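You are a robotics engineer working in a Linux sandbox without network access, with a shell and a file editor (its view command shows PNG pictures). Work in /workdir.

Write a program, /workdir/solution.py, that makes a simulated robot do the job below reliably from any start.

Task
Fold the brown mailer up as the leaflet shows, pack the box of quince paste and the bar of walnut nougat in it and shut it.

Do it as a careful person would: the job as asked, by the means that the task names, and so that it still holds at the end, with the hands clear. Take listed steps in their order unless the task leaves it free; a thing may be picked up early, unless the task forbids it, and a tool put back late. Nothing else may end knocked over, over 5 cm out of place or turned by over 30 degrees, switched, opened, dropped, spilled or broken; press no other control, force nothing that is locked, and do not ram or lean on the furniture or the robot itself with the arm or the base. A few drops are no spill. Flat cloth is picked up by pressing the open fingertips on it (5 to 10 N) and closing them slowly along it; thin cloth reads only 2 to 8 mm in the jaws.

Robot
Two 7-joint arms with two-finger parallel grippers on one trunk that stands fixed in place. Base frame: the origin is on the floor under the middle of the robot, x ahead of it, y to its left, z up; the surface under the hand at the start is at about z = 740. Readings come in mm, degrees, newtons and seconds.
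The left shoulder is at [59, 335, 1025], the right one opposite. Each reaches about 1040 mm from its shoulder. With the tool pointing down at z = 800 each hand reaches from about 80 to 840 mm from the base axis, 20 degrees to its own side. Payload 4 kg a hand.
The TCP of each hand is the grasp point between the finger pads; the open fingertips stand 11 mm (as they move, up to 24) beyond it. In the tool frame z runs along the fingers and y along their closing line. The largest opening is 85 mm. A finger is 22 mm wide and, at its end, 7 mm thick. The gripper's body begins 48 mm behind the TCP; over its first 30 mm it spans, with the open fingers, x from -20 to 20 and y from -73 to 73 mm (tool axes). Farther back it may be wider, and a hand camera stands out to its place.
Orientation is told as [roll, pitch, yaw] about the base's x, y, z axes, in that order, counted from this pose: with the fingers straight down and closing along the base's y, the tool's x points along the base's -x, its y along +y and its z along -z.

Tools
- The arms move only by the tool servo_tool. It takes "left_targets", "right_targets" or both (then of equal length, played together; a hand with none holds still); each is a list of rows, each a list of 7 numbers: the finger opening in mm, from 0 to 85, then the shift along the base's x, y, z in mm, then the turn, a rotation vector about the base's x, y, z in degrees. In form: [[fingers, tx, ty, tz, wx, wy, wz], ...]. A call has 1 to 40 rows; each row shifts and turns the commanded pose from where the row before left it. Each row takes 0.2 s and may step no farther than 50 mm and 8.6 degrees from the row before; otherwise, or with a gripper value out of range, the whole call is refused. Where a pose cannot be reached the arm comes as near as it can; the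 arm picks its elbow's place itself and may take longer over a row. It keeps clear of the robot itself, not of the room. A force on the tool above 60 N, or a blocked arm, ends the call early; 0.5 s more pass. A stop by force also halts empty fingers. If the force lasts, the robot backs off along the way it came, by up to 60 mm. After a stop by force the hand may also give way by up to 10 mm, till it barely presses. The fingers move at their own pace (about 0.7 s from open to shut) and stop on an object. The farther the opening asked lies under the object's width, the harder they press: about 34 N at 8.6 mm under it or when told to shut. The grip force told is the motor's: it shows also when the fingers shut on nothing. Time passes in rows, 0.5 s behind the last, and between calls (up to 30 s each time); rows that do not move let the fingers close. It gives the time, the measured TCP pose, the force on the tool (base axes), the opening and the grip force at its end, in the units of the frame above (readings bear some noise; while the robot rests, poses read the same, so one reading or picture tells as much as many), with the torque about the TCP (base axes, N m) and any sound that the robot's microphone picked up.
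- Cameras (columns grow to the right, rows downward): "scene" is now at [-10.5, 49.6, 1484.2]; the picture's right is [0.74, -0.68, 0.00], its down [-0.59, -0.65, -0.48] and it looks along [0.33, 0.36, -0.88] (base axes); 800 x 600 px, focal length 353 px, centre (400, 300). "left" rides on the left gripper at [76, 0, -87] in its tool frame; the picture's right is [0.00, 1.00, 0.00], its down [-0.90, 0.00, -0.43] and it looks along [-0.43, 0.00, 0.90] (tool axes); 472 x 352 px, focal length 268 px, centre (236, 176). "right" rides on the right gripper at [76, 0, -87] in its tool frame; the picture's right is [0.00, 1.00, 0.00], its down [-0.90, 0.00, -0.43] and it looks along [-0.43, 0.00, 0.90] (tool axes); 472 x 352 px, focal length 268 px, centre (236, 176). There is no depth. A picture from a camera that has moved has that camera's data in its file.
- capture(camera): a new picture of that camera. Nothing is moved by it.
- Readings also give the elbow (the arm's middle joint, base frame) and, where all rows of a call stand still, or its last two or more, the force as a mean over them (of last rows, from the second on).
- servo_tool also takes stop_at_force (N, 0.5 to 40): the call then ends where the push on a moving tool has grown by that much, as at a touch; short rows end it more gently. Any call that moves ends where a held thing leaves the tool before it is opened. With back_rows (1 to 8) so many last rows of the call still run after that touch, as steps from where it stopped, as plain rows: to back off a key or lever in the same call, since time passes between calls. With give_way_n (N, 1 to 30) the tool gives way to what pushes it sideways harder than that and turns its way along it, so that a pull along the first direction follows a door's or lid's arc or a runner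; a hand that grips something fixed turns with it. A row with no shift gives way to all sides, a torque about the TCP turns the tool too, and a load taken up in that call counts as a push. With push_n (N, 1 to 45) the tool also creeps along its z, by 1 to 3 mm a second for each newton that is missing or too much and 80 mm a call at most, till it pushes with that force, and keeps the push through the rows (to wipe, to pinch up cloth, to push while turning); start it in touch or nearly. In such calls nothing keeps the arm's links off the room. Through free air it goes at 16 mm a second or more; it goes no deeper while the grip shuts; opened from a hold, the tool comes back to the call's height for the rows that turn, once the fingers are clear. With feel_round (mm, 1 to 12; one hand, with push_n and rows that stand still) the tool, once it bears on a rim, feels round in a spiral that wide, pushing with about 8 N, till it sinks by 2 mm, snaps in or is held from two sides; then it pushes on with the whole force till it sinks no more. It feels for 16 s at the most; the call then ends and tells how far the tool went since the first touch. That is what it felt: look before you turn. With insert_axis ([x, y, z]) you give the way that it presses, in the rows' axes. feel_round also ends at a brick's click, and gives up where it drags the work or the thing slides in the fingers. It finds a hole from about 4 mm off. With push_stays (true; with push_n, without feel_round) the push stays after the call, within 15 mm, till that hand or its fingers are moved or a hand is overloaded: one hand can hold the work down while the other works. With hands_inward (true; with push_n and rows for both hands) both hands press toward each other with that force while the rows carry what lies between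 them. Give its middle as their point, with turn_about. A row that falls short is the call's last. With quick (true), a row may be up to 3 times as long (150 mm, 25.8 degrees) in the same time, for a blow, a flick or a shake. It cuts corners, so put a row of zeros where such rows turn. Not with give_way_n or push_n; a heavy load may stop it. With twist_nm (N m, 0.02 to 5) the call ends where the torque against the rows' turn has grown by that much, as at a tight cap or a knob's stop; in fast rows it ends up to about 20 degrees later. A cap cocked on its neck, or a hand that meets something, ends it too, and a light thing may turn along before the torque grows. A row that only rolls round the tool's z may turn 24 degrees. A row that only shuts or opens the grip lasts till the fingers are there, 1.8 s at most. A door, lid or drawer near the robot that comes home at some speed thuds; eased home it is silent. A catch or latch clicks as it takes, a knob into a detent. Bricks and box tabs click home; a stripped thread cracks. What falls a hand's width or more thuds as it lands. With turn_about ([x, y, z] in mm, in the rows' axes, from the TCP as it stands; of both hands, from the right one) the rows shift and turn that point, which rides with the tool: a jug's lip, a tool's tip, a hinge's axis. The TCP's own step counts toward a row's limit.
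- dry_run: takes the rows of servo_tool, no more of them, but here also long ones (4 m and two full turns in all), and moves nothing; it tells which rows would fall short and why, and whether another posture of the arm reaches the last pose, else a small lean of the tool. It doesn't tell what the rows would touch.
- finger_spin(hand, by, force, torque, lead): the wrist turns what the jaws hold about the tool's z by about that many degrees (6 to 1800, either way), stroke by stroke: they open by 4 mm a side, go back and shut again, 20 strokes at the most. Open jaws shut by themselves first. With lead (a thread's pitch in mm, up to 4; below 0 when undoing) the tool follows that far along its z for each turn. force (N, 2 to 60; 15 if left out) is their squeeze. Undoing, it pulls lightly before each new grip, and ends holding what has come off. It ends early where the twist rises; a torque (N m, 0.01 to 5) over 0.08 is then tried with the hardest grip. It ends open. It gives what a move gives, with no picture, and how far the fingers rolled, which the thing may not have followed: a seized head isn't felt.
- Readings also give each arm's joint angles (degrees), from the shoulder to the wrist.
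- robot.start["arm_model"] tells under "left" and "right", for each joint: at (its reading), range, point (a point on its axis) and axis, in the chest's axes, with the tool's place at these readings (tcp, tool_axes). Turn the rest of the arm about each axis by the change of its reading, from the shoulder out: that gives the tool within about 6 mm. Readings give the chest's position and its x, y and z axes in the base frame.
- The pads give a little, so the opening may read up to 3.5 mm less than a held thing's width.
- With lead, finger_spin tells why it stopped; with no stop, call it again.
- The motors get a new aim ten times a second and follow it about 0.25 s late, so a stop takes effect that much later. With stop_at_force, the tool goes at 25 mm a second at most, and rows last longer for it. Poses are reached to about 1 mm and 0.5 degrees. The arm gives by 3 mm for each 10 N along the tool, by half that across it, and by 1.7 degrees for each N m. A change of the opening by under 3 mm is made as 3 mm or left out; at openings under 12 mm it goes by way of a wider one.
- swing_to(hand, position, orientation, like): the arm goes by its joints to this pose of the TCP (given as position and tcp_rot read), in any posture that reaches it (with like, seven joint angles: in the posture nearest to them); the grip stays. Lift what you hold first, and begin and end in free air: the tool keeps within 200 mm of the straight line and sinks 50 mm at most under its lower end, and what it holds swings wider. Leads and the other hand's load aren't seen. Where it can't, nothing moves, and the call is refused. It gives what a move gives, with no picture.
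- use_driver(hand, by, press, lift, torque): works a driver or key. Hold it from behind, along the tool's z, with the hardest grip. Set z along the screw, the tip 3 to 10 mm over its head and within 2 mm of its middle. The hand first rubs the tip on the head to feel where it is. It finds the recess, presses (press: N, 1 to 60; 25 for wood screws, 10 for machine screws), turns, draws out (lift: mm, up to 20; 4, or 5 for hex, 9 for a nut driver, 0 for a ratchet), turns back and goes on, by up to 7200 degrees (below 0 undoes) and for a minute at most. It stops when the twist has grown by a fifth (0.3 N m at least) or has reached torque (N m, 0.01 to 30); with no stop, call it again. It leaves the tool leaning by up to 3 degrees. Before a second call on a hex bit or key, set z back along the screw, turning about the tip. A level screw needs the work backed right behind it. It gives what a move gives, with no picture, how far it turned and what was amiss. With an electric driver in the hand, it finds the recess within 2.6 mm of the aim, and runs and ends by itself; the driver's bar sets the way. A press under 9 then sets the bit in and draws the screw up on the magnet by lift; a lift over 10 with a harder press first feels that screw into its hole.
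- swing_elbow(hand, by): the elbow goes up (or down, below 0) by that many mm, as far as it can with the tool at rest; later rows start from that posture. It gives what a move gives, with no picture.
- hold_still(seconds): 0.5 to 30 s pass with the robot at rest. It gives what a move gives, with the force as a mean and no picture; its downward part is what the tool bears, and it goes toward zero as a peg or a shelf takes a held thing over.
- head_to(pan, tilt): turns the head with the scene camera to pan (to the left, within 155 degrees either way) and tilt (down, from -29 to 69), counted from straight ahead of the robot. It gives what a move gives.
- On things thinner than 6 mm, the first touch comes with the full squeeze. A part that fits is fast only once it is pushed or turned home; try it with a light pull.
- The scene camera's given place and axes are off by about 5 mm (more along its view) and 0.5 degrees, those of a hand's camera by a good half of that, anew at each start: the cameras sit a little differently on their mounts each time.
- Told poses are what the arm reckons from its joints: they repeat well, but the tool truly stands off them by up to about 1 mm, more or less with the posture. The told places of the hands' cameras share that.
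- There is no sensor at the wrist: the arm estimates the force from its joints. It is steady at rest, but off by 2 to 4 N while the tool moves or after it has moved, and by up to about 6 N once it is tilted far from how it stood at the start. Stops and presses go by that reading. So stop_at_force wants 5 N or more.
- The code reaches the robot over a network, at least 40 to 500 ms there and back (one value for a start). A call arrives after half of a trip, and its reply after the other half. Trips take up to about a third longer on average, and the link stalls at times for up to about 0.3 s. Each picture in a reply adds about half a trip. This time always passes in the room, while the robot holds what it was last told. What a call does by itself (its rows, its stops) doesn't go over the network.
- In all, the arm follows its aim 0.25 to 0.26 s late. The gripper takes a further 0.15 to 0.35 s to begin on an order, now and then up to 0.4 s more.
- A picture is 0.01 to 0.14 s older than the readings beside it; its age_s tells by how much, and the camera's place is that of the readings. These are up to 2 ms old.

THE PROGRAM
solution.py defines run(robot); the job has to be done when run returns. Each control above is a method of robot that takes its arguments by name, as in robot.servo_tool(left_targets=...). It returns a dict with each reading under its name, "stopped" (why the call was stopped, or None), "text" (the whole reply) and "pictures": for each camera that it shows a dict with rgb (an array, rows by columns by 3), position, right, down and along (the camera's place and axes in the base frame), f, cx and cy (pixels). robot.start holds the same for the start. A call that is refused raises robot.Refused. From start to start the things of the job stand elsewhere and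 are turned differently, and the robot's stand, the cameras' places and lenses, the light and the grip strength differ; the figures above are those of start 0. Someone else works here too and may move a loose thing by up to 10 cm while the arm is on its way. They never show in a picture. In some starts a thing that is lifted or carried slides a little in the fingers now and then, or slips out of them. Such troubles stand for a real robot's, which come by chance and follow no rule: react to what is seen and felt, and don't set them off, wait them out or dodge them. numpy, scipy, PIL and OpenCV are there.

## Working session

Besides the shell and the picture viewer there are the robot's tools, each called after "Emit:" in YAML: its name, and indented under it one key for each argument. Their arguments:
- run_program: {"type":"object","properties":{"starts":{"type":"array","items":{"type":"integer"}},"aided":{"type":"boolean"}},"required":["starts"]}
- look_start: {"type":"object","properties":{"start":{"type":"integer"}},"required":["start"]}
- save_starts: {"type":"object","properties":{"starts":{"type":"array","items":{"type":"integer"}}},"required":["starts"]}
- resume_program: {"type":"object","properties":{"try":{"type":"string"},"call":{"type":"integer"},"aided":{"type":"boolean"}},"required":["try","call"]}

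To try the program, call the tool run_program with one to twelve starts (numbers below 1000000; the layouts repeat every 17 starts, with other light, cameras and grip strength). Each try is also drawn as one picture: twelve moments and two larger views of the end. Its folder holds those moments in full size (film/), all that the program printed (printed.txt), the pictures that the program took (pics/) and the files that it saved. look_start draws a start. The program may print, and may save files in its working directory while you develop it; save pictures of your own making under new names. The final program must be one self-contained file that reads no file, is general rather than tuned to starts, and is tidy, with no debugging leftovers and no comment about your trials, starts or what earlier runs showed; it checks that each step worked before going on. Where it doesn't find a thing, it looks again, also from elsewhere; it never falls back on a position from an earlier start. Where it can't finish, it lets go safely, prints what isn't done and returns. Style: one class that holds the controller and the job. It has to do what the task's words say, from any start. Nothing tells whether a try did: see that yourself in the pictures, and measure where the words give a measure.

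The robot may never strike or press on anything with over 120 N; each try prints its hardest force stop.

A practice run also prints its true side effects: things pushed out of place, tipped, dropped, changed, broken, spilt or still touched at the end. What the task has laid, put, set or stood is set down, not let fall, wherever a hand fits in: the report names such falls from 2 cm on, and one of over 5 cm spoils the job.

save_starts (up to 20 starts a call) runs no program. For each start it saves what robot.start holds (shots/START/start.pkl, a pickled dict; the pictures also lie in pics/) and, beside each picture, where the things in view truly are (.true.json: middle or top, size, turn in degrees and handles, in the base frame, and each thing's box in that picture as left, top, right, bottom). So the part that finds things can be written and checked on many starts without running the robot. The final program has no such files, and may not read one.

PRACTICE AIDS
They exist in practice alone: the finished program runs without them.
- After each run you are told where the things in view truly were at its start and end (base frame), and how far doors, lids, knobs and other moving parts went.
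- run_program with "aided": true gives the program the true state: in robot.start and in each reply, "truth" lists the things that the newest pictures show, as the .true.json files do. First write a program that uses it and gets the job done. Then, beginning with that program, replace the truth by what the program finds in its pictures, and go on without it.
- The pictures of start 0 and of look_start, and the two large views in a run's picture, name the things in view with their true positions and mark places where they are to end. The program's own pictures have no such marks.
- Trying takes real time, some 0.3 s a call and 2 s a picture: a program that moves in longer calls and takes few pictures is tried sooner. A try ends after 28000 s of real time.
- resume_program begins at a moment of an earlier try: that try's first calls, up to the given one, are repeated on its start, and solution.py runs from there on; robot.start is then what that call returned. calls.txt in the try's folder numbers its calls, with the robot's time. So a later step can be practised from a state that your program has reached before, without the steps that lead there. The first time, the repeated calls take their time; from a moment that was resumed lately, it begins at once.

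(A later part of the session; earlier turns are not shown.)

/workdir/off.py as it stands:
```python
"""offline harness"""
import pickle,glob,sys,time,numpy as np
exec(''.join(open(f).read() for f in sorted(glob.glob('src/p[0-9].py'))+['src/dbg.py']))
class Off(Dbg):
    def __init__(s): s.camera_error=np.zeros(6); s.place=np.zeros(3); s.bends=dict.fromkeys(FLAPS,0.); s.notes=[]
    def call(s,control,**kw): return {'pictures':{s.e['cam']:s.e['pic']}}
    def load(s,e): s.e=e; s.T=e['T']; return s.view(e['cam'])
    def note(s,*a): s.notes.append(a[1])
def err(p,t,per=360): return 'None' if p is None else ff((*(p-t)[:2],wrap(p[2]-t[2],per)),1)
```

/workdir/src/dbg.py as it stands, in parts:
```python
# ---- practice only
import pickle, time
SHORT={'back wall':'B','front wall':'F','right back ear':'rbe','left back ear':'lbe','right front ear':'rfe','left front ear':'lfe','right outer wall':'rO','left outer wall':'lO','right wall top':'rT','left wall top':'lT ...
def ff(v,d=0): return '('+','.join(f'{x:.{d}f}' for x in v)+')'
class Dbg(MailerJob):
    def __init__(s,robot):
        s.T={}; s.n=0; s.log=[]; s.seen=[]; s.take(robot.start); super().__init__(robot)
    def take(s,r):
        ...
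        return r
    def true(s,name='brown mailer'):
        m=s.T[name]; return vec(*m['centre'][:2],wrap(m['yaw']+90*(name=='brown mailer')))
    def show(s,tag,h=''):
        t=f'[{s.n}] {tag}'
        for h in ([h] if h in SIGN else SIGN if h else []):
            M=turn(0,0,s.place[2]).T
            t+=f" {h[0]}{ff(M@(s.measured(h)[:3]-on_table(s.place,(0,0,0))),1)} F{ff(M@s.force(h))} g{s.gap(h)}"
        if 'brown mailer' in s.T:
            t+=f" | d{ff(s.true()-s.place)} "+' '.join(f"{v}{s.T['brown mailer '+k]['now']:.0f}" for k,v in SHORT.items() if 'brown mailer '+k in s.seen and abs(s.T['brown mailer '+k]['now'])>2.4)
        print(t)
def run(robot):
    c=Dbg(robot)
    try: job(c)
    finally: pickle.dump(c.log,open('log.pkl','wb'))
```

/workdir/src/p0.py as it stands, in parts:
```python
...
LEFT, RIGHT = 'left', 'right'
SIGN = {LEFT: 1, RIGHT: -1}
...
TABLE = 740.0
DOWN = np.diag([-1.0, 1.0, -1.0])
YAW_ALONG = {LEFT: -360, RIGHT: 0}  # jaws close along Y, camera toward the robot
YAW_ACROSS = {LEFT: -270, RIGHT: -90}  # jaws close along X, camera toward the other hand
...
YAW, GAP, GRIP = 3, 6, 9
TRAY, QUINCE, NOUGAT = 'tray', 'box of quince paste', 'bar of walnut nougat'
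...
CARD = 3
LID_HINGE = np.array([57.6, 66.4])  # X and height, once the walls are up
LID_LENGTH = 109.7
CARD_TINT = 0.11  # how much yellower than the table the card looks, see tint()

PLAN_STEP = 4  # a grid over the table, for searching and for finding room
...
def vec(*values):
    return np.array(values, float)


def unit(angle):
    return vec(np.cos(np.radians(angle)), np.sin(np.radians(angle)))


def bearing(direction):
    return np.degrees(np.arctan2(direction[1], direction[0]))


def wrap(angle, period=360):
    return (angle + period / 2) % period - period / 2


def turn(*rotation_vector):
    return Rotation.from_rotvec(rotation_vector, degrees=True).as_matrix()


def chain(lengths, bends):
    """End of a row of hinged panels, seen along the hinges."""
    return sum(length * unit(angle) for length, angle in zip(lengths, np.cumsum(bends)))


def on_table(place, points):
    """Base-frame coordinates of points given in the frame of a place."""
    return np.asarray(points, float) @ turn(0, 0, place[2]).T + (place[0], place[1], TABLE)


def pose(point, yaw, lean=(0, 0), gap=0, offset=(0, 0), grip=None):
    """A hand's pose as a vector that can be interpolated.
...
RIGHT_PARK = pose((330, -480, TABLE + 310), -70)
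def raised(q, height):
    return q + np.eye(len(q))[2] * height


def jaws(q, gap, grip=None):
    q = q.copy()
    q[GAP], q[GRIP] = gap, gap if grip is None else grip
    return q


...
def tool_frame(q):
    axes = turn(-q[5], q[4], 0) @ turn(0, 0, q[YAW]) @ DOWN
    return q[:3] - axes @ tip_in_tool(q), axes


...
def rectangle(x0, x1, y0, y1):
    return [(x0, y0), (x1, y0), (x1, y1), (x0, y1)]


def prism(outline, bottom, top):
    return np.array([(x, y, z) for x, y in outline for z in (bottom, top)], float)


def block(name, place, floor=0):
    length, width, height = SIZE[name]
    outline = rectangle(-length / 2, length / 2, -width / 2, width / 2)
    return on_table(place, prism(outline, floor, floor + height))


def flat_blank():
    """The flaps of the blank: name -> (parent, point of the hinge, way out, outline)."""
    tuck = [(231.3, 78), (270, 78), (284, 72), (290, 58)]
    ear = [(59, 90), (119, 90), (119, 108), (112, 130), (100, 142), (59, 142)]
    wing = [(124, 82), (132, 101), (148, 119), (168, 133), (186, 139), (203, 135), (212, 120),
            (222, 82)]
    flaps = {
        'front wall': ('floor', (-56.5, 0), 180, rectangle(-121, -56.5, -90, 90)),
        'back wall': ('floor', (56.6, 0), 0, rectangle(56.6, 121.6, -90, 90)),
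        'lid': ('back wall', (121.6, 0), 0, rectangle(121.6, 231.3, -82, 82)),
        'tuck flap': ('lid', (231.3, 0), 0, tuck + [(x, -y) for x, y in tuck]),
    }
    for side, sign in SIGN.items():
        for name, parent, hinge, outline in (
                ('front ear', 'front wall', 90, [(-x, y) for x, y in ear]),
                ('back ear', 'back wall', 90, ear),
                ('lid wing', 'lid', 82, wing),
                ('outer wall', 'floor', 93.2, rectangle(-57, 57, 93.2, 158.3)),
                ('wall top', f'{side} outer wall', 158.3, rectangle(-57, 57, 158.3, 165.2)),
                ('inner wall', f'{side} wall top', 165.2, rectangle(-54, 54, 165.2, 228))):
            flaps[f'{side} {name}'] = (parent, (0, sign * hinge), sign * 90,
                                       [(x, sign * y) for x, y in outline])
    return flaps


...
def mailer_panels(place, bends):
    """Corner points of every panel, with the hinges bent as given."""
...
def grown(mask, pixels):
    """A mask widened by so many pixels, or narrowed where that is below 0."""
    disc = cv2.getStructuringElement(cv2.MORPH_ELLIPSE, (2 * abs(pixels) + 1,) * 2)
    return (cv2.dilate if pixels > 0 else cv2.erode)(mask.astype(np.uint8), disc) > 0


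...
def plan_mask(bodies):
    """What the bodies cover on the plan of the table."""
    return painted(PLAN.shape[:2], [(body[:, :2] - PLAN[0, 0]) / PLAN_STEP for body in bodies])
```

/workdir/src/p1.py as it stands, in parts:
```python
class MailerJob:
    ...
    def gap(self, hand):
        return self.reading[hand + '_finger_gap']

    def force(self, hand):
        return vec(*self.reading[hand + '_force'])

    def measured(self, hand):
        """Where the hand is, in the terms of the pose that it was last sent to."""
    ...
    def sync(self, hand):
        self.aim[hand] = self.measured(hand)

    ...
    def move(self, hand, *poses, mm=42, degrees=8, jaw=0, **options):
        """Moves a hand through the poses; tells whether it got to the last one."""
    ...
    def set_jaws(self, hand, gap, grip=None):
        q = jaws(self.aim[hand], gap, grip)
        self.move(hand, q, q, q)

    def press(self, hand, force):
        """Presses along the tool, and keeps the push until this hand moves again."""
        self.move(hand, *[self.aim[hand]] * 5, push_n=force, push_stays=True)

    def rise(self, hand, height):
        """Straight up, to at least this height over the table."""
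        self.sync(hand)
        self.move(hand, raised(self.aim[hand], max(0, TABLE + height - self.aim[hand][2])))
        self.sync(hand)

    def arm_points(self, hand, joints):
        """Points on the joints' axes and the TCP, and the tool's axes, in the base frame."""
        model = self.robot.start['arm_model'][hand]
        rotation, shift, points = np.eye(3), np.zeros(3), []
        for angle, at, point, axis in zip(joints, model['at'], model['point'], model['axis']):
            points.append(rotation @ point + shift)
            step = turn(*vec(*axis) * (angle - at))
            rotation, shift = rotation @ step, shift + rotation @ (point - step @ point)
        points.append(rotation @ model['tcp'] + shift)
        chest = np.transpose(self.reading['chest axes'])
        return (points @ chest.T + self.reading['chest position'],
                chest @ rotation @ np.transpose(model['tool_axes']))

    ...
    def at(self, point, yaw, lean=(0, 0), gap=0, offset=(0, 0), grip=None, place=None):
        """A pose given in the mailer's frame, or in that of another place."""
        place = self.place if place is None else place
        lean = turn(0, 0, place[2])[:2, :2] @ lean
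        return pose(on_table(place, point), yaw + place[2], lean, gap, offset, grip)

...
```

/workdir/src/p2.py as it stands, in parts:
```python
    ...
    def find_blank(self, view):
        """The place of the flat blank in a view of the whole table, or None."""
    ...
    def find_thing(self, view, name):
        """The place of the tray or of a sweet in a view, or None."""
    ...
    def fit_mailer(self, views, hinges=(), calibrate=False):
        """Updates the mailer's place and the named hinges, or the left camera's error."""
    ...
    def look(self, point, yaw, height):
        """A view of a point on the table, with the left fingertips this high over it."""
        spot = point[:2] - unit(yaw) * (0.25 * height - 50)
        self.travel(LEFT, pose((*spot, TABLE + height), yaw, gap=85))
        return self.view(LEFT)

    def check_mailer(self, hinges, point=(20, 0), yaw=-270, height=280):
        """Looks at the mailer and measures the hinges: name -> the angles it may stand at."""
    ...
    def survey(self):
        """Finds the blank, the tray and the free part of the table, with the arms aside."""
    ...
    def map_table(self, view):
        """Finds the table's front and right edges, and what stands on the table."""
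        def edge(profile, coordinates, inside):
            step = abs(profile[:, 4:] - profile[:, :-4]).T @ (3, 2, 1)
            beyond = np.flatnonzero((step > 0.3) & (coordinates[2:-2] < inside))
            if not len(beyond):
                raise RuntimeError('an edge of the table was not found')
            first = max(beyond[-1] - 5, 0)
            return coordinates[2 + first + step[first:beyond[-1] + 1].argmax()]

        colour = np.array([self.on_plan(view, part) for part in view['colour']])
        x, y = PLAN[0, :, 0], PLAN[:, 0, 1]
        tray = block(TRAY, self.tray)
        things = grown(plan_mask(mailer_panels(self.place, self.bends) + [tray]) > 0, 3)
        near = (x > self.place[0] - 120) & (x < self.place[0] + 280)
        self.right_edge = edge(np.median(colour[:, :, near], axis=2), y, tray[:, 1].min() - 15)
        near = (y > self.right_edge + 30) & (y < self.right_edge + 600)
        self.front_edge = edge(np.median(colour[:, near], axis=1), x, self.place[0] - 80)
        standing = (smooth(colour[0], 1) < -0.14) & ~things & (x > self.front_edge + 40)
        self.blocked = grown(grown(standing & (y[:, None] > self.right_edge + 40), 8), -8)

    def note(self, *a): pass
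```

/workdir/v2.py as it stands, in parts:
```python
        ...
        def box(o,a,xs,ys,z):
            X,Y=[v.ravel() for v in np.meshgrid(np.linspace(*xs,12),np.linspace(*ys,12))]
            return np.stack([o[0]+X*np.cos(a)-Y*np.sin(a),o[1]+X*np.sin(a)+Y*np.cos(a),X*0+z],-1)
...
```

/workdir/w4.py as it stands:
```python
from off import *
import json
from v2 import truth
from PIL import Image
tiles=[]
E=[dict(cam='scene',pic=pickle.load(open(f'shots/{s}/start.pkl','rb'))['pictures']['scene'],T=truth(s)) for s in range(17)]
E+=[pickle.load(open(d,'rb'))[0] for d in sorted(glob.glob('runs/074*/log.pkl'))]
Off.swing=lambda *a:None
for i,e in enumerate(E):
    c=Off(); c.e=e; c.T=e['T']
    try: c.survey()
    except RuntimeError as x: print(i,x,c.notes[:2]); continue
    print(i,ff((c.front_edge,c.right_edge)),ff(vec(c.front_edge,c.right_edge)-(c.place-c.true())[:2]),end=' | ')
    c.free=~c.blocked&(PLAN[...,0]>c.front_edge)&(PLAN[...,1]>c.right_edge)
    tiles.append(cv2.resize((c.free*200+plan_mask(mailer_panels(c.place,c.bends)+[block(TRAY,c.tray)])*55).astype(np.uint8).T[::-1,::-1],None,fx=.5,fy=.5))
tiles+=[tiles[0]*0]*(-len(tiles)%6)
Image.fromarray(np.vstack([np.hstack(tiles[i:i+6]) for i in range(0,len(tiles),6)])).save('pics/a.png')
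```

```bash
cd /workdir && python - <<'E'
s=open('src/p2.py').read()
s=s.replace("def edge(profile, coordinates, inside):","def edge(profile, coordinates, inside, least):").replace("(step > 0.3)","(step > least)")
s=s.replace("edge(np.median(colour[:, :, near], axis=2), y, tray[:, 1].min() - 15)","edge(np.median(colour[:, :, near], 2), y, tray[:, 1].min() - 15, 0.4)")
s=s.replace("edge(np.median(colour[:, near], axis=1), x, self.place[0] - 80)","edge(np.median(colour[:, near], 1), x, self.place[0] - 80, 0.56)")
s=s.replace("    def note(self, *a): pass\n","    def note(self, *a): pass\n\n")
open('src/p2.py','w').write(s)
s=open('src/p1.py').read()
s=s.replace('''    def arm_points(self''','''    def travel(self, hand, q, clear=CLEAR):
        """Goes to a pose: first up, then across at a height that clears things, then down."""
        self.sync(hand)
        now = self.aim[hand]
        top = max(now[2], q[2], TABLE + clear)
        way = raised(now, top - now[2]), raised(q, top - q[2]), q
        if not self.move(hand, *way) and np.linalg.norm(self.aim[hand][:3] - q[:3]) > 25:
            raise RuntimeError(f'the {hand} hand could not get to {q[:3].round()}')

    def park_right(self):
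        """Takes the right hand out to its own side."""
        self.rise(RIGHT, 130)
        self.travel(RIGHT, RIGHT_PARK, 0) if self.aim[RIGHT][1] < -200 else self.move(
            RIGHT, jaws(self.aim[RIGHT], 0) - np.eye(10)[1] * 160, RIGHT_PARK)

    def arm_points(self''')
open('src/p1.py','w').write(s)
s=open('src/p0.py').read()
s=s.replace("CARD_TINT = 0.11","CLEAR = 270  # fingertips this high pass over the standing lid\nCARD_TINT = 0.11")
s=s.replace('''def flat_blank():''','''def on_lid(lid, along, tuck=0, down=0, out=0):
    """(X, height) of a point along the lid, down the tuck flap and out from their face."""
    return LID_HINGE + chain((along, down, out), (90 + lid, tuck, -90))


def flat_blank():''')
open('src/p0.py','w').write(s)
E
cat > src/p3.py <<'E'
    # ------------------------------------------------------------------ making room

    def until(self, done, action, what, tries=3):
        """Repeats an action, which ends with a look at its result, until it has worked."""
        for _ in range(tries):
            if done():
                return
            action()
        if not done():
            raise RuntimeError(f'could not {what}')

    def choose_work_spots(self):
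        """Places that both hands reach: one for the flat blank, one for the half-made box."""
        def bodies(place):
            finger_room = [rectangle(280, 332, -62, 42)]
            return mailer_panels(place, self.bends) + [on_table(place, prism(outline, 0, 0))
                                                       for outline in finger_room]

        def cost(place):
            hit = (plan_mask(bodies(place)) * self.blocked).sum()
            return 3 * hit + abs(place[1] - 245) + 3 * abs(place[0] - x - 10)

        x = max(self.front_edge + 143, 345)
        y = max(self.right_edge + 245, 221)
        self.blank_spot = min((vec(x + dx, y + dy, 0) for dx in (0, 5, 10)
                               for dy in range(0, 121, 8)), key=cost)
        self.box_spot = vec(495, max(self.right_edge + 245, 240), 0)
        room = plan_mask(bodies(self.blank_spot) + bodies(self.box_spot)) > 0
        return (grown(room, 20) * plan_mask([block(TRAY, self.tray)])).any()

    def locate(self, name, expected):
        """Finds the tray or a sweet from above; where it is gone, from higher up as well."""
        height = 230 if name == TRAY else 150
        for higher in (0, 130, None):
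            if higher is None:
                self.travel(LEFT, pose((400, 620, TABLE + 340), -180))
                expected = self.find_thing(self.view('scene'), name)
                if expected is None:
                    break
            place = self.find_thing(self.look(expected, -180, height + (higher or 0)), name)
            if place is not None:
                return place
        raise RuntimeError(f'the {name} was not found')

    def slide_tray(self, goal, by_its_end=False):
        """Slides the tray over the table by its rim, until it is seen to be at the goal."""
        def miss():
            self.tray[2] = goal[2] + wrap(self.tray[2] - goal[2], 180)
            return abs(self.tray - goal) / (10, 10, 4)

        def slide():
            if by_its_end:
                spot, yaw = (-119, -47), -270
            elif abs(self.tray[2] + goal[2]) < 180:
                spot, yaw = (-60, 69), -180
            else:
                spot, yaw = (60, -69), -360

            def rim(place, gap, grip=None):
                return self.at((*spot, 5.5), yaw, gap=gap, grip=grip, place=place)

            self.travel(LEFT, raised(rim(self.tray, 26), 25))
            if self.move(LEFT, rim(self.tray, 26), mm=4, stop_at_force=10):
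                self.move(LEFT, *[rim(self.tray, 4, 0)] * 3)
                if self.gap(LEFT) > 1:
                    front = min(self.tray[0], goal[0])
                    corner = (front, *(goal[1:] if goal[0] > front else self.tray[1:]))
                    if abs(self.tray[0] - goal[0]) < 150:
                        corner = goal
                    self.move(LEFT, rim(corner, 4, 0), rim(goal, 4, 0), mm=15, degrees=4)
                    self.tray = goal.copy()
                self.set_jaws(LEFT, 26)
            self.tray = self.locate(TRAY, self.tray)

        self.tray = self.locate(TRAY, self.tray)
        self.until(lambda: miss().max() < 1, slide, 'slide the tray', 4)

    def drag_blank(self, goal):
        """Drags the flat blank to the goal with two fingertips pressed on it."""
        def miss():
            self.place[2] = wrap(self.place[2])
            return goal - self.place

        def drag():
            step = np.clip(miss() * 1.15, (-150, -260, -40), (150, 260, 40))
            if abs(step[0]) > 40 and step[0] < 0:
                step[1:] *= (0.3, 0)  # away from what stands behind it before it turns
            yaw = wrap(self.place[2] + 90, 180) - 90 - self.place[2] if abs(
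                self.place[2]) > 60 else -90
            start = self.at((65, 0, -1), yaw, gap=85)
            self.travel(LEFT, raised(start, 15))
            self.move(LEFT, start, mm=5)
            self.move(LEFT, self.at((65, 0, -1), yaw, gap=85, place=self.place + step),
                      mm=12, degrees=3)
            self.place = self.place + step / 1.15
            self.check_blank()

        self.until(lambda: (abs(miss()) < (4, 7, 2.5)).all(), drag, 'drag the blank', 10)

    def blank_view(self, yaw, height=340):
        return self.look(on_table(self.place, (60, 0, 0)), yaw, height)

    def check_blank(self):
        view = self.blank_view(-90)
        place = self.find_blank(view)
        if place is None:
            self.survey()
            view = self.blank_view(-90)
        else:
            self.place = place
        self.fit_mailer([view])
        self.note('blank', None)

    def calibrate(self):
        """Views of the blank from three sides tell how the left camera sits on its mount."""
        views = [self.blank_view(yaw, height)
                 for yaw, height in ((-90, 340), (-180, 280), (-270, 340))]
        self.fit_mailer(views, calibrate=True)
        self.note('calibrated', self.camera_error)

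    # ------------------------------------------------------------------ folding the walls

    def pin(self, hand, q, force=36):
        """Holds the blank down with closed fingers. The blank goes along if they creep."""
        self.travel(hand, raised(q, 12), CLEAR if hand == LEFT else 130)
        self.move(hand, raised(q, 1.5), mm=6)
        before = self.measured(hand)
        self.press(hand, force)
        self.place[:2] += (self.measured(hand) - before)[:2]

    def feel_edge(self, hand, finger, reach, way, push):
        """Presses a fingertip on the table and against a flap's edge.

        finger(x, z) is the pose at x from the hinge. Gives the heights of the table and the
        distance of the edge, as felt.
        """
        self.move(hand, finger(reach + 8, 10))
        self.move(hand, finger(reach + 8, -2.5), mm=4)
        ground = self.measured(hand)[2] - TABLE
        felt = reach
        for _ in range(2):
            self.move(hand, finger(felt - push, ground - 2), mm=3)
            lag = (self.measured(hand) - self.aim[hand])[:2] @ unit(way + self.place[2])
            felt = np.clip(felt - push + lag, reach - 4, reach + 4)
            if lag > push - 2.5:
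                break
        self.note('edge', (ground, felt, lag))
        return ground, felt

    def fold_front_wall(self):
        def finger(x, z, lean=0):
            return self.at((-56.5 - x, -30, z), 0, (-lean, 0), offset=(-11, 0))

        def behind(angle, radius, lean):
            return finger(*(chain((radius, 1.5), (angle, -90)) + (0, 1.5)), lean)

        self.swing(LEFT, self.at((42, -30, 200), -90, (15, 0)), 45)
        self.pin(LEFT, self.at((42, -30, CARD), -90, (15, 0)))
        self.travel(RIGHT, finger(72, 100), 0)
        ground, edge = self.feel_edge(RIGHT, finger, 64.5, 180, 11)
        self.place[:2] += unit(self.place[2]) * (64.5 - edge)
        self.move(RIGHT, *[finger(*((64.5 - push) * unit(angle) + (0, ground)))
                           for angle, push in ((10, 11), (20, 11), (30, 10), (45, 7))], mm=2.5)
        self.move(RIGHT, finger(60, 28), finger(72, 18), finger(72, 4), mm=8)
        self.move(RIGHT, *[finger(*((64.5 - push) * unit(angle) - (0, 13)))
                           for angle, push in ((16, 6), (30, 6), (45, 5), (60, 3), (75, 2))], mm=5)
        self.move(RIGHT, behind(90, 50, 0), behind(105, 50, 5), behind(120, 48, 12),
                  behind(135, 46, 18), behind(147, 45, 22), mm=5)
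        self.move(RIGHT, behind(157, 45, 22), behind(167, 45, 22), mm=3)
        self.move(RIGHT, finger(-25, 42, 18), finger(-5, 50, 10), finger(35, 60), finger(45, 120),
                  mm=12)
        self.park_right()
        self.check_mailer({'front wall': range(0, 100, 8)}, (40, 0), -90)

    def fold_back_wall(self):
        """Lifts the far edge of the lid, takes the lid by its wing and folds it over."""
        def finger(x, z):
            return self.at((56.5 + x, -10, z), -360, offset=(11, 0))

        def hand(x, z, lean, gap=70, grip=None):
            return self.at((56.5 + x, 110, z), -90, (lean, 0), gap, (0, gap / 2), grip)

        def pushing(wall, lid, lean, overlap=32):
            return hand(*(chain((65, 94), (wall, lid)) - overlap * unit(90 - lean) + (0, 1.5)),
                        lean)

        def holding(wall, along=62, gap=CARD, grip=0, lean=0):
            return hand(*(chain((65, along), (wall, 90 - wall - lean)) + 1.5), lean, gap, grip)

        self.swing(LEFT, finger(200, 280), 60)
        self.pin(RIGHT, self.at((-22, -10, 5), 0, (-12, 0)))
        self.move(LEFT, finger(241, 150))
        ground, edge = self.feel_edge(LEFT, finger, 233.5, 0, 9)
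        self.place[:2] += unit(self.place[2]) * (edge - 233.5)
        self.move(LEFT, *[finger(*(radius * unit(angle) + (0, ground))) for angle, radius in
                          ((4, 225), (8, 225), (14, 225), (22, 224), (28, 222))], mm=4)
        self.move(LEFT, finger(228, 50), finger(240, 30), finger(240, 3), mm=15)
        self.move(LEFT, *[finger(*(228 * unit(angle) - (0, 17)))
                          for angle in (5, 12, 20, 30, 40, 55)], mm=10)
        self.move(LEFT, *[finger(*(radius * unit(angle) - (0, 17)))
                          for angle, radius in ((40, 232), (25, 236), (15, 245))],
                  finger(235, 130), finger(220, 200), mm=25)
        self.swing(LEFT, hand(180, 200, 12), 45)
        self.move(LEFT, hand(175, 30, 12), hand(168, 5, 12), mm=30)
        self.move(LEFT, pushing(8, 14, 12, 34), pushing(18, 24, 12), pushing(34, 31, 8),
                  pushing(52, 36, 0), mm=10)
        self.move(LEFT, holding(52, gap=10, grip=10), jaw=8)
        self.move(LEFT, *[holding(52)] * 4)
        if self.gap(LEFT) > 1.2:
            self.move(LEFT, holding(62, 65), holding(75, 68), holding(90, 69), mm=5)
            for along in range(62, 40, -5):
                self.move(LEFT, holding(90, along), mm=4)
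                if self.force(LEFT)[2] > 5:
                    break
            along = self.measured(LEFT)[2] - TABLE - 66
            self.move(LEFT, *[holding(wall, along) for wall in (90, 105, 120, 130, 140, 150, 160)],
                      mm=5)
            self.move(LEFT, *[holding(wall, along) for wall in (140, 125, 110, 95)],
                      holding(80, along, lean=8), mm=10, degrees=4)
            self.bends['back wall'] = 72
        self.set_jaws(LEFT, 20)
        self.move(LEFT, raised(self.aim[LEFT], 10) + np.r_[70 * unit(self.place[2] + 90), [0] * 8])
        self.park_right()
        self.check_mailer({'back wall': range(0, 100, 8), 'lid': range(-20, 50, 8),
                           'front wall': ()}, (40, 0), -90, 300)

    def fold_ear(self, hand, end):
        side, way = SIGN[hand], 1 if end == 'back' else -1
        cos, sin = unit(self.bends[f'{end} wall'] - (4 if end == 'front' else 0))
        up, inward, out = vec(way * cos, 0, sin), vec(-way * sin, 0, cos), vec(0, side, 0)

        def behind(angle, clear=0, radius=38):
            along = unit(angle) @ (out, inward)
            normal = unit(angle - 90) @ (out, inward)
            finger = 11 * abs(normal[0]) + 5 * abs(side * normal[1] - normal[2])
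            point = (way * 56.5, side * 90, 1.5) + 30 * up + radius * along
            return self.at(point + normal * (1.5 + clear + finger), YAW_ALONG[hand], (0, side * 45))

        self.move(hand, raised(behind(-20, 24, 68), 90), behind(-20, 24, 68), behind(-20, 20))
        self.move(hand, *map(behind, (-20, 0, 20, 45, 70, 90, 110, 130, 145, 160)), mm=7)
        self.move(hand, behind(130, 4), behind(100, 4), behind(70, 8), behind(70, 30),
                  raised(behind(70, 45), 70), mm=15)
        self.bends[f'{hand} {end} ear'] = 76

    def fold_ears(self, hand):
        beside = self.at((0, SIGN[hand] * 220, 160), YAW_ALONG[hand], (0, SIGN[hand] * 45))
        if hand == LEFT:
            self.travel(LEFT, self.at((60, 230, 200), -90))
            self.swing(LEFT, beside, 60)
            self.pin(RIGHT, self.at((-15, -10, 5), 0, (-8, 0)))
        else:
            self.swing(LEFT, self.at((-5, 50, CLEAR), -90), 45)
            self.pin(LEFT, self.at((-5, 50, CARD), -90))
            self.travel(RIGHT, beside, 0)
        for end in ('back', 'front'):
            if self.bends[f'{hand} {end} ear'] < 55:
                self.fold_ear(hand, end)
        self.park_right()
        self.check_mailer({f'{hand} back ear': range(0, 100, 15), 'back wall': (), 'lid': (),
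                           f'{hand} front ear': range(0, 100, 15), 'front wall': ()},
                          (10, 0), -90 if hand == LEFT else -270, 300)

    def crease_side_wall(self, hand):
        """Lifts a side wall by its edge and creases its inner half down."""
        side = SIGN[hand]

        def finger(y, z, lean=0, gap=0, thickness=6.5):
            return self.at((0, side * (93.2 + y), z), YAW_ALONG[hand], (0, side * lean), gap,
                           (0, -side * (gap / 2 + thickness)))

        def at_edge(outer, top, inner, push, lean=0):
            point = chain((65.1, 6.9, 62 - push), (outer, top, inner)) + (edge - 134, 1.5)
            return finger(*(point - 14 * unit(90 - lean)), lean)

        def face(outer, inner, down=41):
            return chain((65.1, 6.9, down, 1.5), (outer, 10, inner, -90)) + (0, 1.5)

        ground, edge = self.feel_edge(hand, finger, 134.5, 90 * side, 10)
        self.move(hand, *[finger(*((edge - 62, ground) + (62 - push) * unit(angle))) for angle, push
                          in ((10, 10), (20, 10), (30, 9), (42, 7), (52, 6))], mm=2.5)
        self.move(hand, finger(128, 32), finger(142, 20), finger(142, ground + 4), mm=10)
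        self.move(hand, at_edge(0, 0, 16, 3), at_edge(3, 8, 25, 3), at_edge(12, 8, 33, 2, 5),
                  at_edge(28, 8, 38, 1, 10), mm=5)
        self.move(hand, finger(*face(48, 38), 10), finger(*face(64, 42), 10, 12),
                  finger(*face(77, 50), 10, 40), mm=7, jaw=5)
        self.move(hand, finger(*face(84, 70), 10, 48), finger(*face(85, 86), 8, 48), mm=6, jaw=5)
        y, z = face(86, 105, 35)
        self.move(hand, finger(y, z, 0, 9.5 - y, 0), mm=3, jaw=3)
        away = finger(*face(77, 55), 10, 60, 22)
        self.move(hand, finger(*face(85, 86), 8, 48), away, raised(away, 70), mm=12, jaw=6)

    def hold_ears(self):
        """The open left hand presses on the left ears and so stands both long walls up."""
        def on_ears(wall, higher=-0.5):
            x, z = chain((47.5, 48), (wall, 90)) + (56.5, 1.5)
            return self.at((0, 97, z + higher), -90, gap=2 * x - 7)

        self.rise(LEFT, 140)
        self.move(LEFT, on_ears(62, 70), on_ears(62, 8))
        self.move(LEFT, *map(on_ears, (62, 70, 78, 85, 90)), mm=3, jaw=4)
        self.press(LEFT, 22)

    def latch_side_wall(self, hand):
        """Forks the creased wall, folds it double and presses its tabs home with the palm."""
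        side, tilt = SIGN[hand], 37

        def behind(outer, lean=25, gap=56, back=0):
            y, z = chain((52, 1.5), (outer, -90)) + (0, 1.5) + back * unit(outer - lean)
            return self.at((28, side * (93.2 + y), z), YAW_ALONG[hand],
                           (0, side * (lean + 90 - outer)), gap, (0, side * gap / 2))

        def fork(gap, z, tilt=tilt, y=1.5, grip=None):
            return self.at((28, side * (93.2 + y), z + 11 * unit(tilt)[1]), YAW_ALONG[hand],
                           (-tilt, 0), gap, (0, side * gap / 2), grip)

        def push(depth, grip, mm):
            q = raised(self.aim[hand], -depth)
            q[:2] += self.force(hand)[:2] / 2
            q[GRIP] = grip
            self.move(hand, q, mm=mm)

        self.move(hand, raised(behind(50, back=70), 50), behind(46, back=70), behind(46), mm=20)
        self.move(hand, *map(behind, (55, 65, 75, 83, 91)), mm=6)
        self.move(hand, behind(91, 12, 46), fork(35, 53, 0), mm=5, jaw=4, degrees=4)
        self.move(hand, fork(31, 46, 10), fork(30, 34), fork(30, 27), mm=5, jaw=4, degrees=5)
        self.move(hand, fork(21, 20), fork(15, 14), mm=2, jaw=3)
        if hand == RIGHT:
            self.rise(LEFT, 170)
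        self.clicked = False
        self.move(hand, fork(10, 12, grip=8.3), mm=0.5)
        for _ in range(9):
            push(5, 8.3, 2)
            if self.clicked or self.force(hand)[2] > 38:
                break
        for grip in (13, 5, 13, 5, 13):
            push(1, grip, 0.4)
            if self.clicked and grip == 13:
                break
        z = self.measured(hand)[2] - TABLE - 11 * unit(tilt)[1]
        self.move(hand, fork(16, z, y=4.5), fork(30, 25, y=12), mm=5)
        self.rise(hand, 130)
        if self.clicked:
            self.bends.update({f'{hand} {name}': 90 for name in (
                'outer wall', 'wall top', 'inner wall', 'front ear', 'back ear')})
            self.bends.update({'front wall': 90, 'back wall': 90, 'lid': -15})

    def hold_wall(self, hand, x=0, tilt=0, slide_to=None):
        """Takes a finished side wall in the jaws and presses the box down by it."""
        def grasp(gap, grip=None):
            return self.at((x, SIGN[hand] * 89.8, 30), YAW_ALONG[hand], (-tilt, 0), gap, grip=grip)

        self.travel(hand, raised(grasp(30), 80), CLEAR if hand == LEFT else 130)
        self.move(hand, grasp(30), mm=25)
        self.move(hand, *[grasp(10, 0)] * 2)
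        if not 6 < self.gap(hand) < 14:
            raise RuntimeError(f'the {hand} wall is not where it was seen')
        if slide_to is not None:
            self.place = slide_to.copy()
            self.move(hand, grasp(10, 0), mm=15, degrees=4)
        self.press(hand, 30)
        self.place[:2] += (self.measured(hand) - grasp(10))[:2]

    def let_go_of_wall(self, hand):
        self.sync(hand)
        self.move(hand, raised(self.aim[hand], 10))
        self.set_jaws(hand, 26)
        self.rise(hand, 150)

    def fold_side_wall(self, hand):
        side = SIGN[hand]
        if hand == RIGHT:
            self.swing(LEFT, self.at((-5, 50, CLEAR), -90), 45)
            self.pin(LEFT, self.at((-5, 50, CARD), -90))
            self.travel(RIGHT, self.at((0, -240, 120), 0), 0)
        else:
            self.travel(LEFT, self.at((0, 300, 200), -90))
            self.hold_wall(RIGHT, slide_to=self.box_spot)
            self.swing(LEFT, self.at((0, 240, 140), -360), 60)
        self.crease_side_wall(hand)
        if hand == RIGHT:
            self.hold_ears()
        self.latch_side_wall(hand)
        if hand == LEFT:
            self.let_go_of_wall(RIGHT)
        self.park_right()
        self.check_mailer({'lid': (), 'tuck flap': ()}, (10, 0), -270, 300)

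E
cat > src/p4.py <<'E'
    # ------------------------------------------------------------------ the job

    def make_room(self):
        self.survey()
        seen_from_afar = self.place.copy()
        self.check_blank()
        shift = (self.place - seen_from_afar)[:2]
        if np.linalg.norm(shift) < 20:
            self.front_edge, self.right_edge = (self.front_edge, self.right_edge) + shift
            self.blocked = np.roll(self.blocked, np.round(shift / PLAN_STEP).astype(int), (1, 0))
        self.blank_home = self.place.copy()
        tray_in_the_way = self.choose_work_spots()
        self.note('spots', (self.front_edge, self.right_edge, *self.blank_spot))
        if tray_in_the_way:
            self.tray_home = self.locate(TRAY, self.tray)
            self.tray_home[2] = wrap(self.tray_home[2], 180)
            side = min(self.right_edge + 80, self.blank_spot[1] - 190)
            self.slide_tray(vec(self.blank_spot[0] + 362, side, 0))
        self.drag_blank(self.blank_spot)
        self.calibrate()

    def fold_walls(self):
        bends = self.bends
        self.until(lambda: bends['front wall'] > 65, self.fold_front_wall, 'fold the front wall')
        self.until(lambda: bends['back wall'] > 58, self.fold_back_wall, 'fold the back wall')
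        for hand in (LEFT, RIGHT):
            self.until(lambda: min(bends[f'{hand} front ear'], bends[f'{hand} back ear']) > 55,
                       lambda: self.fold_ears(hand), f'fold the {hand} ears')
        for hand in (RIGHT, LEFT):
            self.until(lambda: bends[f'{hand} inner wall'] == 90,
                       lambda: self.fold_side_wall(hand), f'lock the {hand} wall', 1)

E
python - <<'E'
s=open('src/dbg.py').read()
s=s.replace("""    def true(s,""","""    def move(s,hand,*a,**k):
        ok=super().move(hand,*a,**k); f=sys._getframe(1)
        while f.f_code.co_name in('move','press','rise','travel','set_jaws','push'): f=f.f_back
        t=s.reading['text']; x=('' if ok else ' !!'+str(s.reading['stopped'])[:70]+''.join(l[:160] for l in t.split('\\n') if 'reach' in l))+''.join(' '+l[:60] for l in t.split('\\n') if l.startswith('heard'))
        s.show(f'{f.f_code.co_name}:{f.f_lineno}',hand,x,quiet=ok or 'stop_at_force' in k); return ok
    def swing(s,hand,*a):
        super().swing(hand,*a); s.show('swing',hand,ff(s.reading[hand+'_joint angles']),quiet=True)
    def note(s,tag,v):
        if tag=='check': s.show(tag,'',' SEEN '+' '.join(f'{SHORT[k]}{s.bends[k]:.0f}' for k in v))
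        elif v is None or np.ndim(v): s.show(tag,'','' if v is None else ff(v,1),quiet=tag=='edge')
    def until(s,done,action,what,*a):
        s.state[s.n]={k:copy.deepcopy(v) for k,v in vars(s).items() if k not in('robot','log','state','reading','out')}; print(f'[{s.n}] ---- {what}')
        n=[0]
        def act():
            n[0]+=1
            if n[0]>1 and 'drag' not in what: print('RETRY',what)
            action()
        super().until(done,act,what,*a)
    def true(s,""")
s=s.replace("def show(s,tag,h=''):","def show(s,tag,h='',extra='',quiet=False):").replace("        print(t)\n","        t+=extra; s.out.write(t+'\\n')\n        if not quiet: print(t)\n")
s=s.replace("import pickle, time","import pickle, time, sys, copy").replace("s.T={}; s.n=0;","s.T={}; s.n=0; s.state={}; s.out=open('moves.txt','w',1);")
s=s.replace("    finally: pickle.dump(c.log,open('log.pkl','wb'))","    except RuntimeError as e: print('GAVE UP',e)\n    finally: pickle.dump(c.log,open('log.pkl','wb')); pickle.dump(c.state,open('state.pkl','wb'))")
s=s.replace("f\" | d{ff(s.true()-s.place)} \"","f\" | d{ff(s.true()-s.place,1 if 'check' in tag or 'calib' in tag else 0)} \"")
open('src/dbg.py','w').write(s)
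E
echo "def job(c):
    c.make_room(); c.fold_walls()" > ex/m2.py; ./mk m2; python w4.py
```

```text
0 (244,-4) (249,-11) | 1 (224,16) (229,16) | 2 (252,-24) (251,-22) | 3 (284,-64) (286,-68) | 4 (256,-68) (247,-75) | 5 (196,-472) (197,-464) | 6 (276,100) (288,107) | 7 (244,-20) (249,-20) | 8 (264,-28) (252,-27) | 9 (220,-4) (233,-15) | 10 (244,-16) (240,-22) | 11 (236,-72) (242,-69) | 12 (248,-24) (244,-21) | 13 (296,-64) (292,-60) | 14 (228,-32) (234,-20) | 15 (224,-20) (225,-22) | 16 (288,-60) (285,-71) | 17 (200,-464) (201,-466) | 18 (244,-24) (233,-27) | 19 (280,-68) (291,-68) | 20 (236,-60) (236,-70) | 
```

Emit:
run_program:
  starts: [45]
  aided: true

```text
start 45: the program ran to its end; ended at 53 s after 18 calls; force stops 0; side effects: gift tray was pushed out of place; picture: runs/075_start45/film.png
truly, at the start (base frame, mm): brown mailer middle [404.0, 635.0, 741.0], turned -120.0 degrees; box of quince paste middle [386.0, 152.0, 753.0], turned 49.0 degrees; brown mailer inside top [408.0, 633.0, 743.0], turned -120.0 degrees; bar of walnut nougat middle [457.0, 253.0, 753.0], turned 60.0 degrees; brown mailer back wall middle [481.0, 590.0, 741.0], turned to -0.0 degrees (shut 90.0, open 0.0); walnut sweets tray middle [425.0, 208.0, 746.0], turned -35.0 degrees; brown mailer lid middle [557.0, 545.0, 741.0], turned to -0.0 degrees (shut 90.0, open 0.0); brown mailer right back ear middle [422.0, 491.0, 741.0], turned to 0.0 degrees (shut 90.0, open 0.0); brown mailer left back ear middle [538.0, 690.0, 741.0], turned to 0.0 degrees (shut 90.0, open 0.0); brown mailer right outer wall middle [341.0, 526.0, 741.0], turned to -0.0 degrees (shut 90.0, open 0.0); brown mailer right lid wing middle [503.0, 454.0, 741.0], turned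 to 0.0 degrees (shut 90.0, open 0.0); brown mailer left outer wall middle [468.0, 743.0, 741.0], turned to -0.0 degrees (shut 90.0, open 0.0); brown mailer left lid wing middle [610.0, 637.0, 741.0], turned to 0.0 degrees (shut 90.0, open 0.0); brown mailer front wall middle [328.0, 679.0, 741.0], turned to 0.0 degrees (shut 90.0, open 0.0); brown mailer right wall top middle [322.0, 495.0, 741.0], turned to 0.0 degrees (shut 90.0, open 0.0); brown mailer left wall top middle [486.0, 774.0, 741.0], turned to 0.0 degrees (shut 90.0, open 0.0)
truly, at the end (base frame, mm): brown mailer middle [404.0, 635.0, 741.0], turned -120.0 degrees; box of quince paste middle [686.0, 9.0, 753.0], turned -6.0 degrees; brown mailer inside top [408.0, 633.0, 743.0], turned -120.0 degrees; bar of walnut nougat middle [810.0, 9.0, 753.0], turned 5.0 degrees; walnut sweets tray middle [754.0, 8.0, 746.0], turned -90.0 degrees
truly, parts that move: brown mailer back wall turns from 90 (shut) to 0 (open) degrees: -0 at the start, -0 to -0 on the way, -0 at the end; brown mailer lid turns from 90 (shut) to 0 (open) degrees: -0 at the start, -0 to -0 on the way, -0 at the end; brown mailer right back ear turns from 90 (shut) to 0 (open) degrees: 0 at the start, 0 to 0 on the way, 0 at the end; brown mailer left back ear turns from 90 (shut) to 0 (open) degrees: 0 at the start, 0 to 0 on the way, 0 at the end; brown mailer right outer wall turns from 90 (shut) to 0 (open) degrees: -0 at the start, -0 to -0 on the way, -0 at the end; brown mailer right lid wing turns from 90 (shut) to 0 (open) degrees: 0 at the start, 0 to 0 on the way, 0 at the end; brown mailer left outer wall turns from 90 (shut) to 0 (open) degrees: -0 at the start, -0 to -0 on the way, -0 at the end; brown mailer left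 lid wing turns from 90 (shut) to 0 (open) degrees: 0 at the start, 0 to 0 on the way, 0 at the end
[8] blank | d(-1,3,-0) 
[8] spots | d(-1,3,-0) (236.9,-73.5,389.9,245.0,0.0)
[12] ---- slide the tray
[18] look:507 l(524.8,-340.0,244.4) F(1,-1,-1) g26.0 | d(-1,3,-0)  !!Noneleft hand out of reach, approached as far as the arm can: row 7 (row 7: joint 4 at its end (1 is at the shoulder); short by 38.0 mm and 0.0 degrees)
GAVE UP the left hand could not get to [759.   7. 970.]
```

```bash
cd /workdir && python - <<'E'
s=open('src/p2.py').read()
s=s.replace("""            beyond = np.flatnonzero((step > least) & (coordinates[2:-2] < inside))
            if not len(beyond):
                raise RuntimeError('an edge of the table was not found')
            first = max(beyond[-1] - 5, 0)
            return coordinates[2 + first + step[first:beyond[-1] + 1].argmax()]
""","""            peaks = coordinates[3:-2][(step[1:] > least) & (step[1:] > step[:-1])]
            if not (peaks < inside).any():
                raise RuntimeError('an edge of the table was not found')
            return peaks[peaks < inside].max()
""")
s=s.replace("""        spot = point[:2] - unit(yaw) * (0.25 * height - 50)
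        self.travel(LEFT, pose((*spot, TABLE + height), yaw, gap=85))
""","""        point = vec(*point[:2], TABLE)
        offset = vec(*unit(yaw) * (50 - 0.25 * height), height)
        for angle in range(0, 45, 3):
            lean = angle * unit(bearing(self.shoulder(LEFT) - point))
            q = pose(point + turn(-lean[1], lean[0], 0) @ offset, yaw, lean, 85)
            if self.headroom(LEFT, q) > 0:
                break
        self.travel(LEFT, q)
""")
open('src/p2.py','w').write(s)
s=open('src/p1.py').read()
s=s.replace('''    def travel(self''','''    def shoulder(self, hand):
        return self.arm_points(hand, self.reading[hand + '_joint angles'])[0][1]

    def headroom(self, hand, q):
        """How much higher than this pose the arm reaches; below 0 if it does not reach it."""
        position, axes = tool_frame(q)
        wrist = position - WRIST_TO_TCP * axes[:, 2] - self.shoulder(hand)
        spare = ARM_REACH ** 2 - wrist[:2] @ wrist[:2]
        return np.sqrt(spare) - wrist[2] if spare > 0 else -1

    def travel(self''')
s=s.replace("""        way = raised(now, top - now[2]), raised(q, top - q[2]), q
        if not self.move(hand, *way) and""","""        way = [raised(end, np.clip(self.headroom(hand, end), 0, top - end[2])) for end in (now, q)]
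        if not self.move(hand, *way, q) and""")
open('src/p1.py','w').write(s)
s=open('src/p0.py').read()
s=s.replace("YAW_ALONG =","ARM_REACH = 716  # from shoulder to wrist, with a little to spare\nWRIST_TO_TCP = 310\nYAW_ALONG =")
open('src/p0.py','w').write(s)
E
./mk m2; python w4.py
```

```text
0 (252,-4) (257,-11) | 1 (244,16) (249,16) | 2 (252,-24) (251,-22) | 3 (284,-64) (286,-68) | 4 (256,-68) (247,-75) | 5 (196,-472) (197,-464) | 6 (276,112) (288,119) | 7 (256,-20) (261,-20) | 8 (264,-28) (252,-27) | 9 (240,-4) (253,-15) | 10 (252,-16) (248,-22) | 11 (244,-72) (250,-69) | 12 (256,-24) (252,-21) | 13 (308,-64) (304,-60) | 14 (228,-16) (234,-4) | 15 (244,-20) (245,-22) | 16 (304,-60) (301,-71) | 17 (200,-464) (201,-466) | 18 (264,-24) (253,-27) | 19 (300,-68) (311,-68) | 20 (252,-60) (252,-70) | 
```

Emit:
run_program:
  starts: [45]
  aided: true

```text
start 45: the program ran to its end; ended at 170 s after 70 calls; force stops 0; side effects: gift tray was pushed out of place; picture: runs/076_start45/film.png
truly, at the start (base frame, mm): brown mailer middle [404.0, 635.0, 741.0], turned -120.0 degrees; box of quince paste middle [386.0, 152.0, 753.0], turned 49.0 degrees; brown mailer inside top [408.0, 633.0, 743.0], turned -120.0 degrees; bar of walnut nougat middle [457.0, 253.0, 753.0], turned 60.0 degrees; brown mailer back wall middle [481.0, 590.0, 741.0], turned to -0.0 degrees (shut 90.0, open 0.0); walnut sweets tray middle [425.0, 208.0, 746.0], turned -35.0 degrees; brown mailer lid middle [557.0, 545.0, 741.0], turned to -0.0 degrees (shut 90.0, open 0.0); brown mailer right back ear middle [422.0, 491.0, 741.0], turned to 0.0 degrees (shut 90.0, open 0.0); brown mailer left back ear middle [538.0, 690.0, 741.0], turned to 0.0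 degrees (shut 90.0, open 0.0); brown mailer right outer wall middle [341.0, 526.0, 741.0], turned to -0.0 degrees (shut 90.0, open 0.0); brown mailer right lid wing middle [503.0, 454.0, 741.0], turned to 0.0 degrees (shut 90.0, open 0.0); brown mailer left outer wall middle [468.0, 743.0, 741.0], turned to -0.0 degrees (shut 90.0, open 0.0); brown mailer left lid wing middle [610.0, 637.0, 741.0], turned to 0.0 degrees (shut 90.0, open 0.0); brown mailer front wall middle [328.0, 679.0, 741.0], turned to 0.0 degrees (shut 90.0, open 0.0); brown mailer right wall top middle [322.0, 495.0, 741.0], turned to 0.0 degrees (shut 90.0, open 0.0); brown mailer left wall top middle [486.0, 774.0, 741.0], turned to 0.0 degrees (shut 90.0, open 0.0)
truly, at the end (base frame, mm): brown mailer middle [404.0, 253.0, 742.0], turned -94.0 degrees; box of quince paste middle [701.0, 8.0, 753.0], turned -6.0 degrees; brown mailer inside top [408.0, 253.0, 743.0], turned -94.0 degrees; bar of walnut nougat middle [825.0, 8.0, 753.0], turned 5.0 degrees; brown mailer back wall middle [493.0, 247.0, 742.0], turned to -0.0 degrees (shut 90.0, open 0.0); brown mailer left back ear middle [500.0, 362.0, 742.0], turned to 0.1 degrees (shut 90.0, open 0.0); brown mailer left outer wall middle [414.0, 379.0, 742.0], turned to 0.0 degrees (shut 90.0, open 0.0); brown mailer lid middle [580.0, 240.0, 742.0], turned to 0.0 degrees (shut 90.0, open 0.0); brown mailer left lid wing middle [588.0, 346.0, 742.0], turned to 0.1 degrees (shut 90.0, open 0.0); brown mailer left wall top middle [416.0, 415.0, 742.0], turned to -0.0 degrees (shut 90.0, open 0.0); brown mailer right back ear middle [483.0, 132.0, 742.0], turned to 0.1 degrees (shut 90.0, open 0.0); brown mailer front wall middle [316.0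, 260.0, 742.0], turned to 0.0 degrees (shut 90.0, open 0.0); brown mailer right outer wall middle [395.0, 128.0, 742.0], turned to 0.0 degrees (shut 90.0, open 0.0); brown mailer left front ear middle [326.0, 375.0, 742.0], turned to 0.0 degrees (shut 90.0, open 0.0); brown mailer left inner wall middle [419.0, 450.0, 742.0], turned to 0.0 degrees (shut 90.0, open 0.0); brown mailer right lid wing middle [573.0, 135.0, 742.0], turned to 0.1 degrees (shut 90.0, open 0.0)
truly, parts that move: brown mailer back wall turns from 90 (shut) to 0 (open) degrees: -0 at the start, -0 to -0 on the way, -0 at the end; brown mailer lid turns from 90 (shut) to 0 (open) degrees: -0 at the start, -0 to -0 on the way, 0 at the end; brown mailer right back ear turns from 90 (shut) to 0 (open) degrees: 0 at the start, 0 to 0.1 on the way, 0.1 at the end; brown mailer left back ear turns from 90 (shut) to 0 (open) degrees: 0 at the start, 0 to 0.1 on the way, 0.1 at the end; brown mailer right outer wall turns from 90 (shut) to 0 (open) degrees: -0 at the start, -0 to -0 on the way, 0 at the end; brown mailer right lid wing turns from 90 (shut) to 0 (open) degrees: 0 at the start, 0 to 0.1 on the way, 0.1 at the end; brown mailer left outer wall turns from 90 (shut) to 0 (open) degrees: -0 at the start, -0 to -0 on the way, 0 at the end; brown mailer left lid wing turns from 90 (shut) to 0 (open) degrees: 0 at the start, 0 to 0.1 on the way, 0.1 at the end
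[8] blank | d(-1,3,-0) 
[8] spots | d(-1,3,-0) (253.1,-73.2,406.1,245.0,0.0)
[12] ---- slide the tray
[19] ---- drag the blank
[24] blank | d(-1,2,-1) 
[30] blank | d(-1,2,0) 
[35] blank | d(-1,1,-1) 
[40] blank | d(-1,1,0) 
[45] blank | d(-1,2,0) 
[50] blank | d(-1,1,0) 
[55] blank | d(-1,2,0) 
[60] blank | d(-1,2,0) 
[65] blank | d(-2,1,0) 
[70] blank | d(-2,1,0) 
GAVE UP could not drag the blank
```

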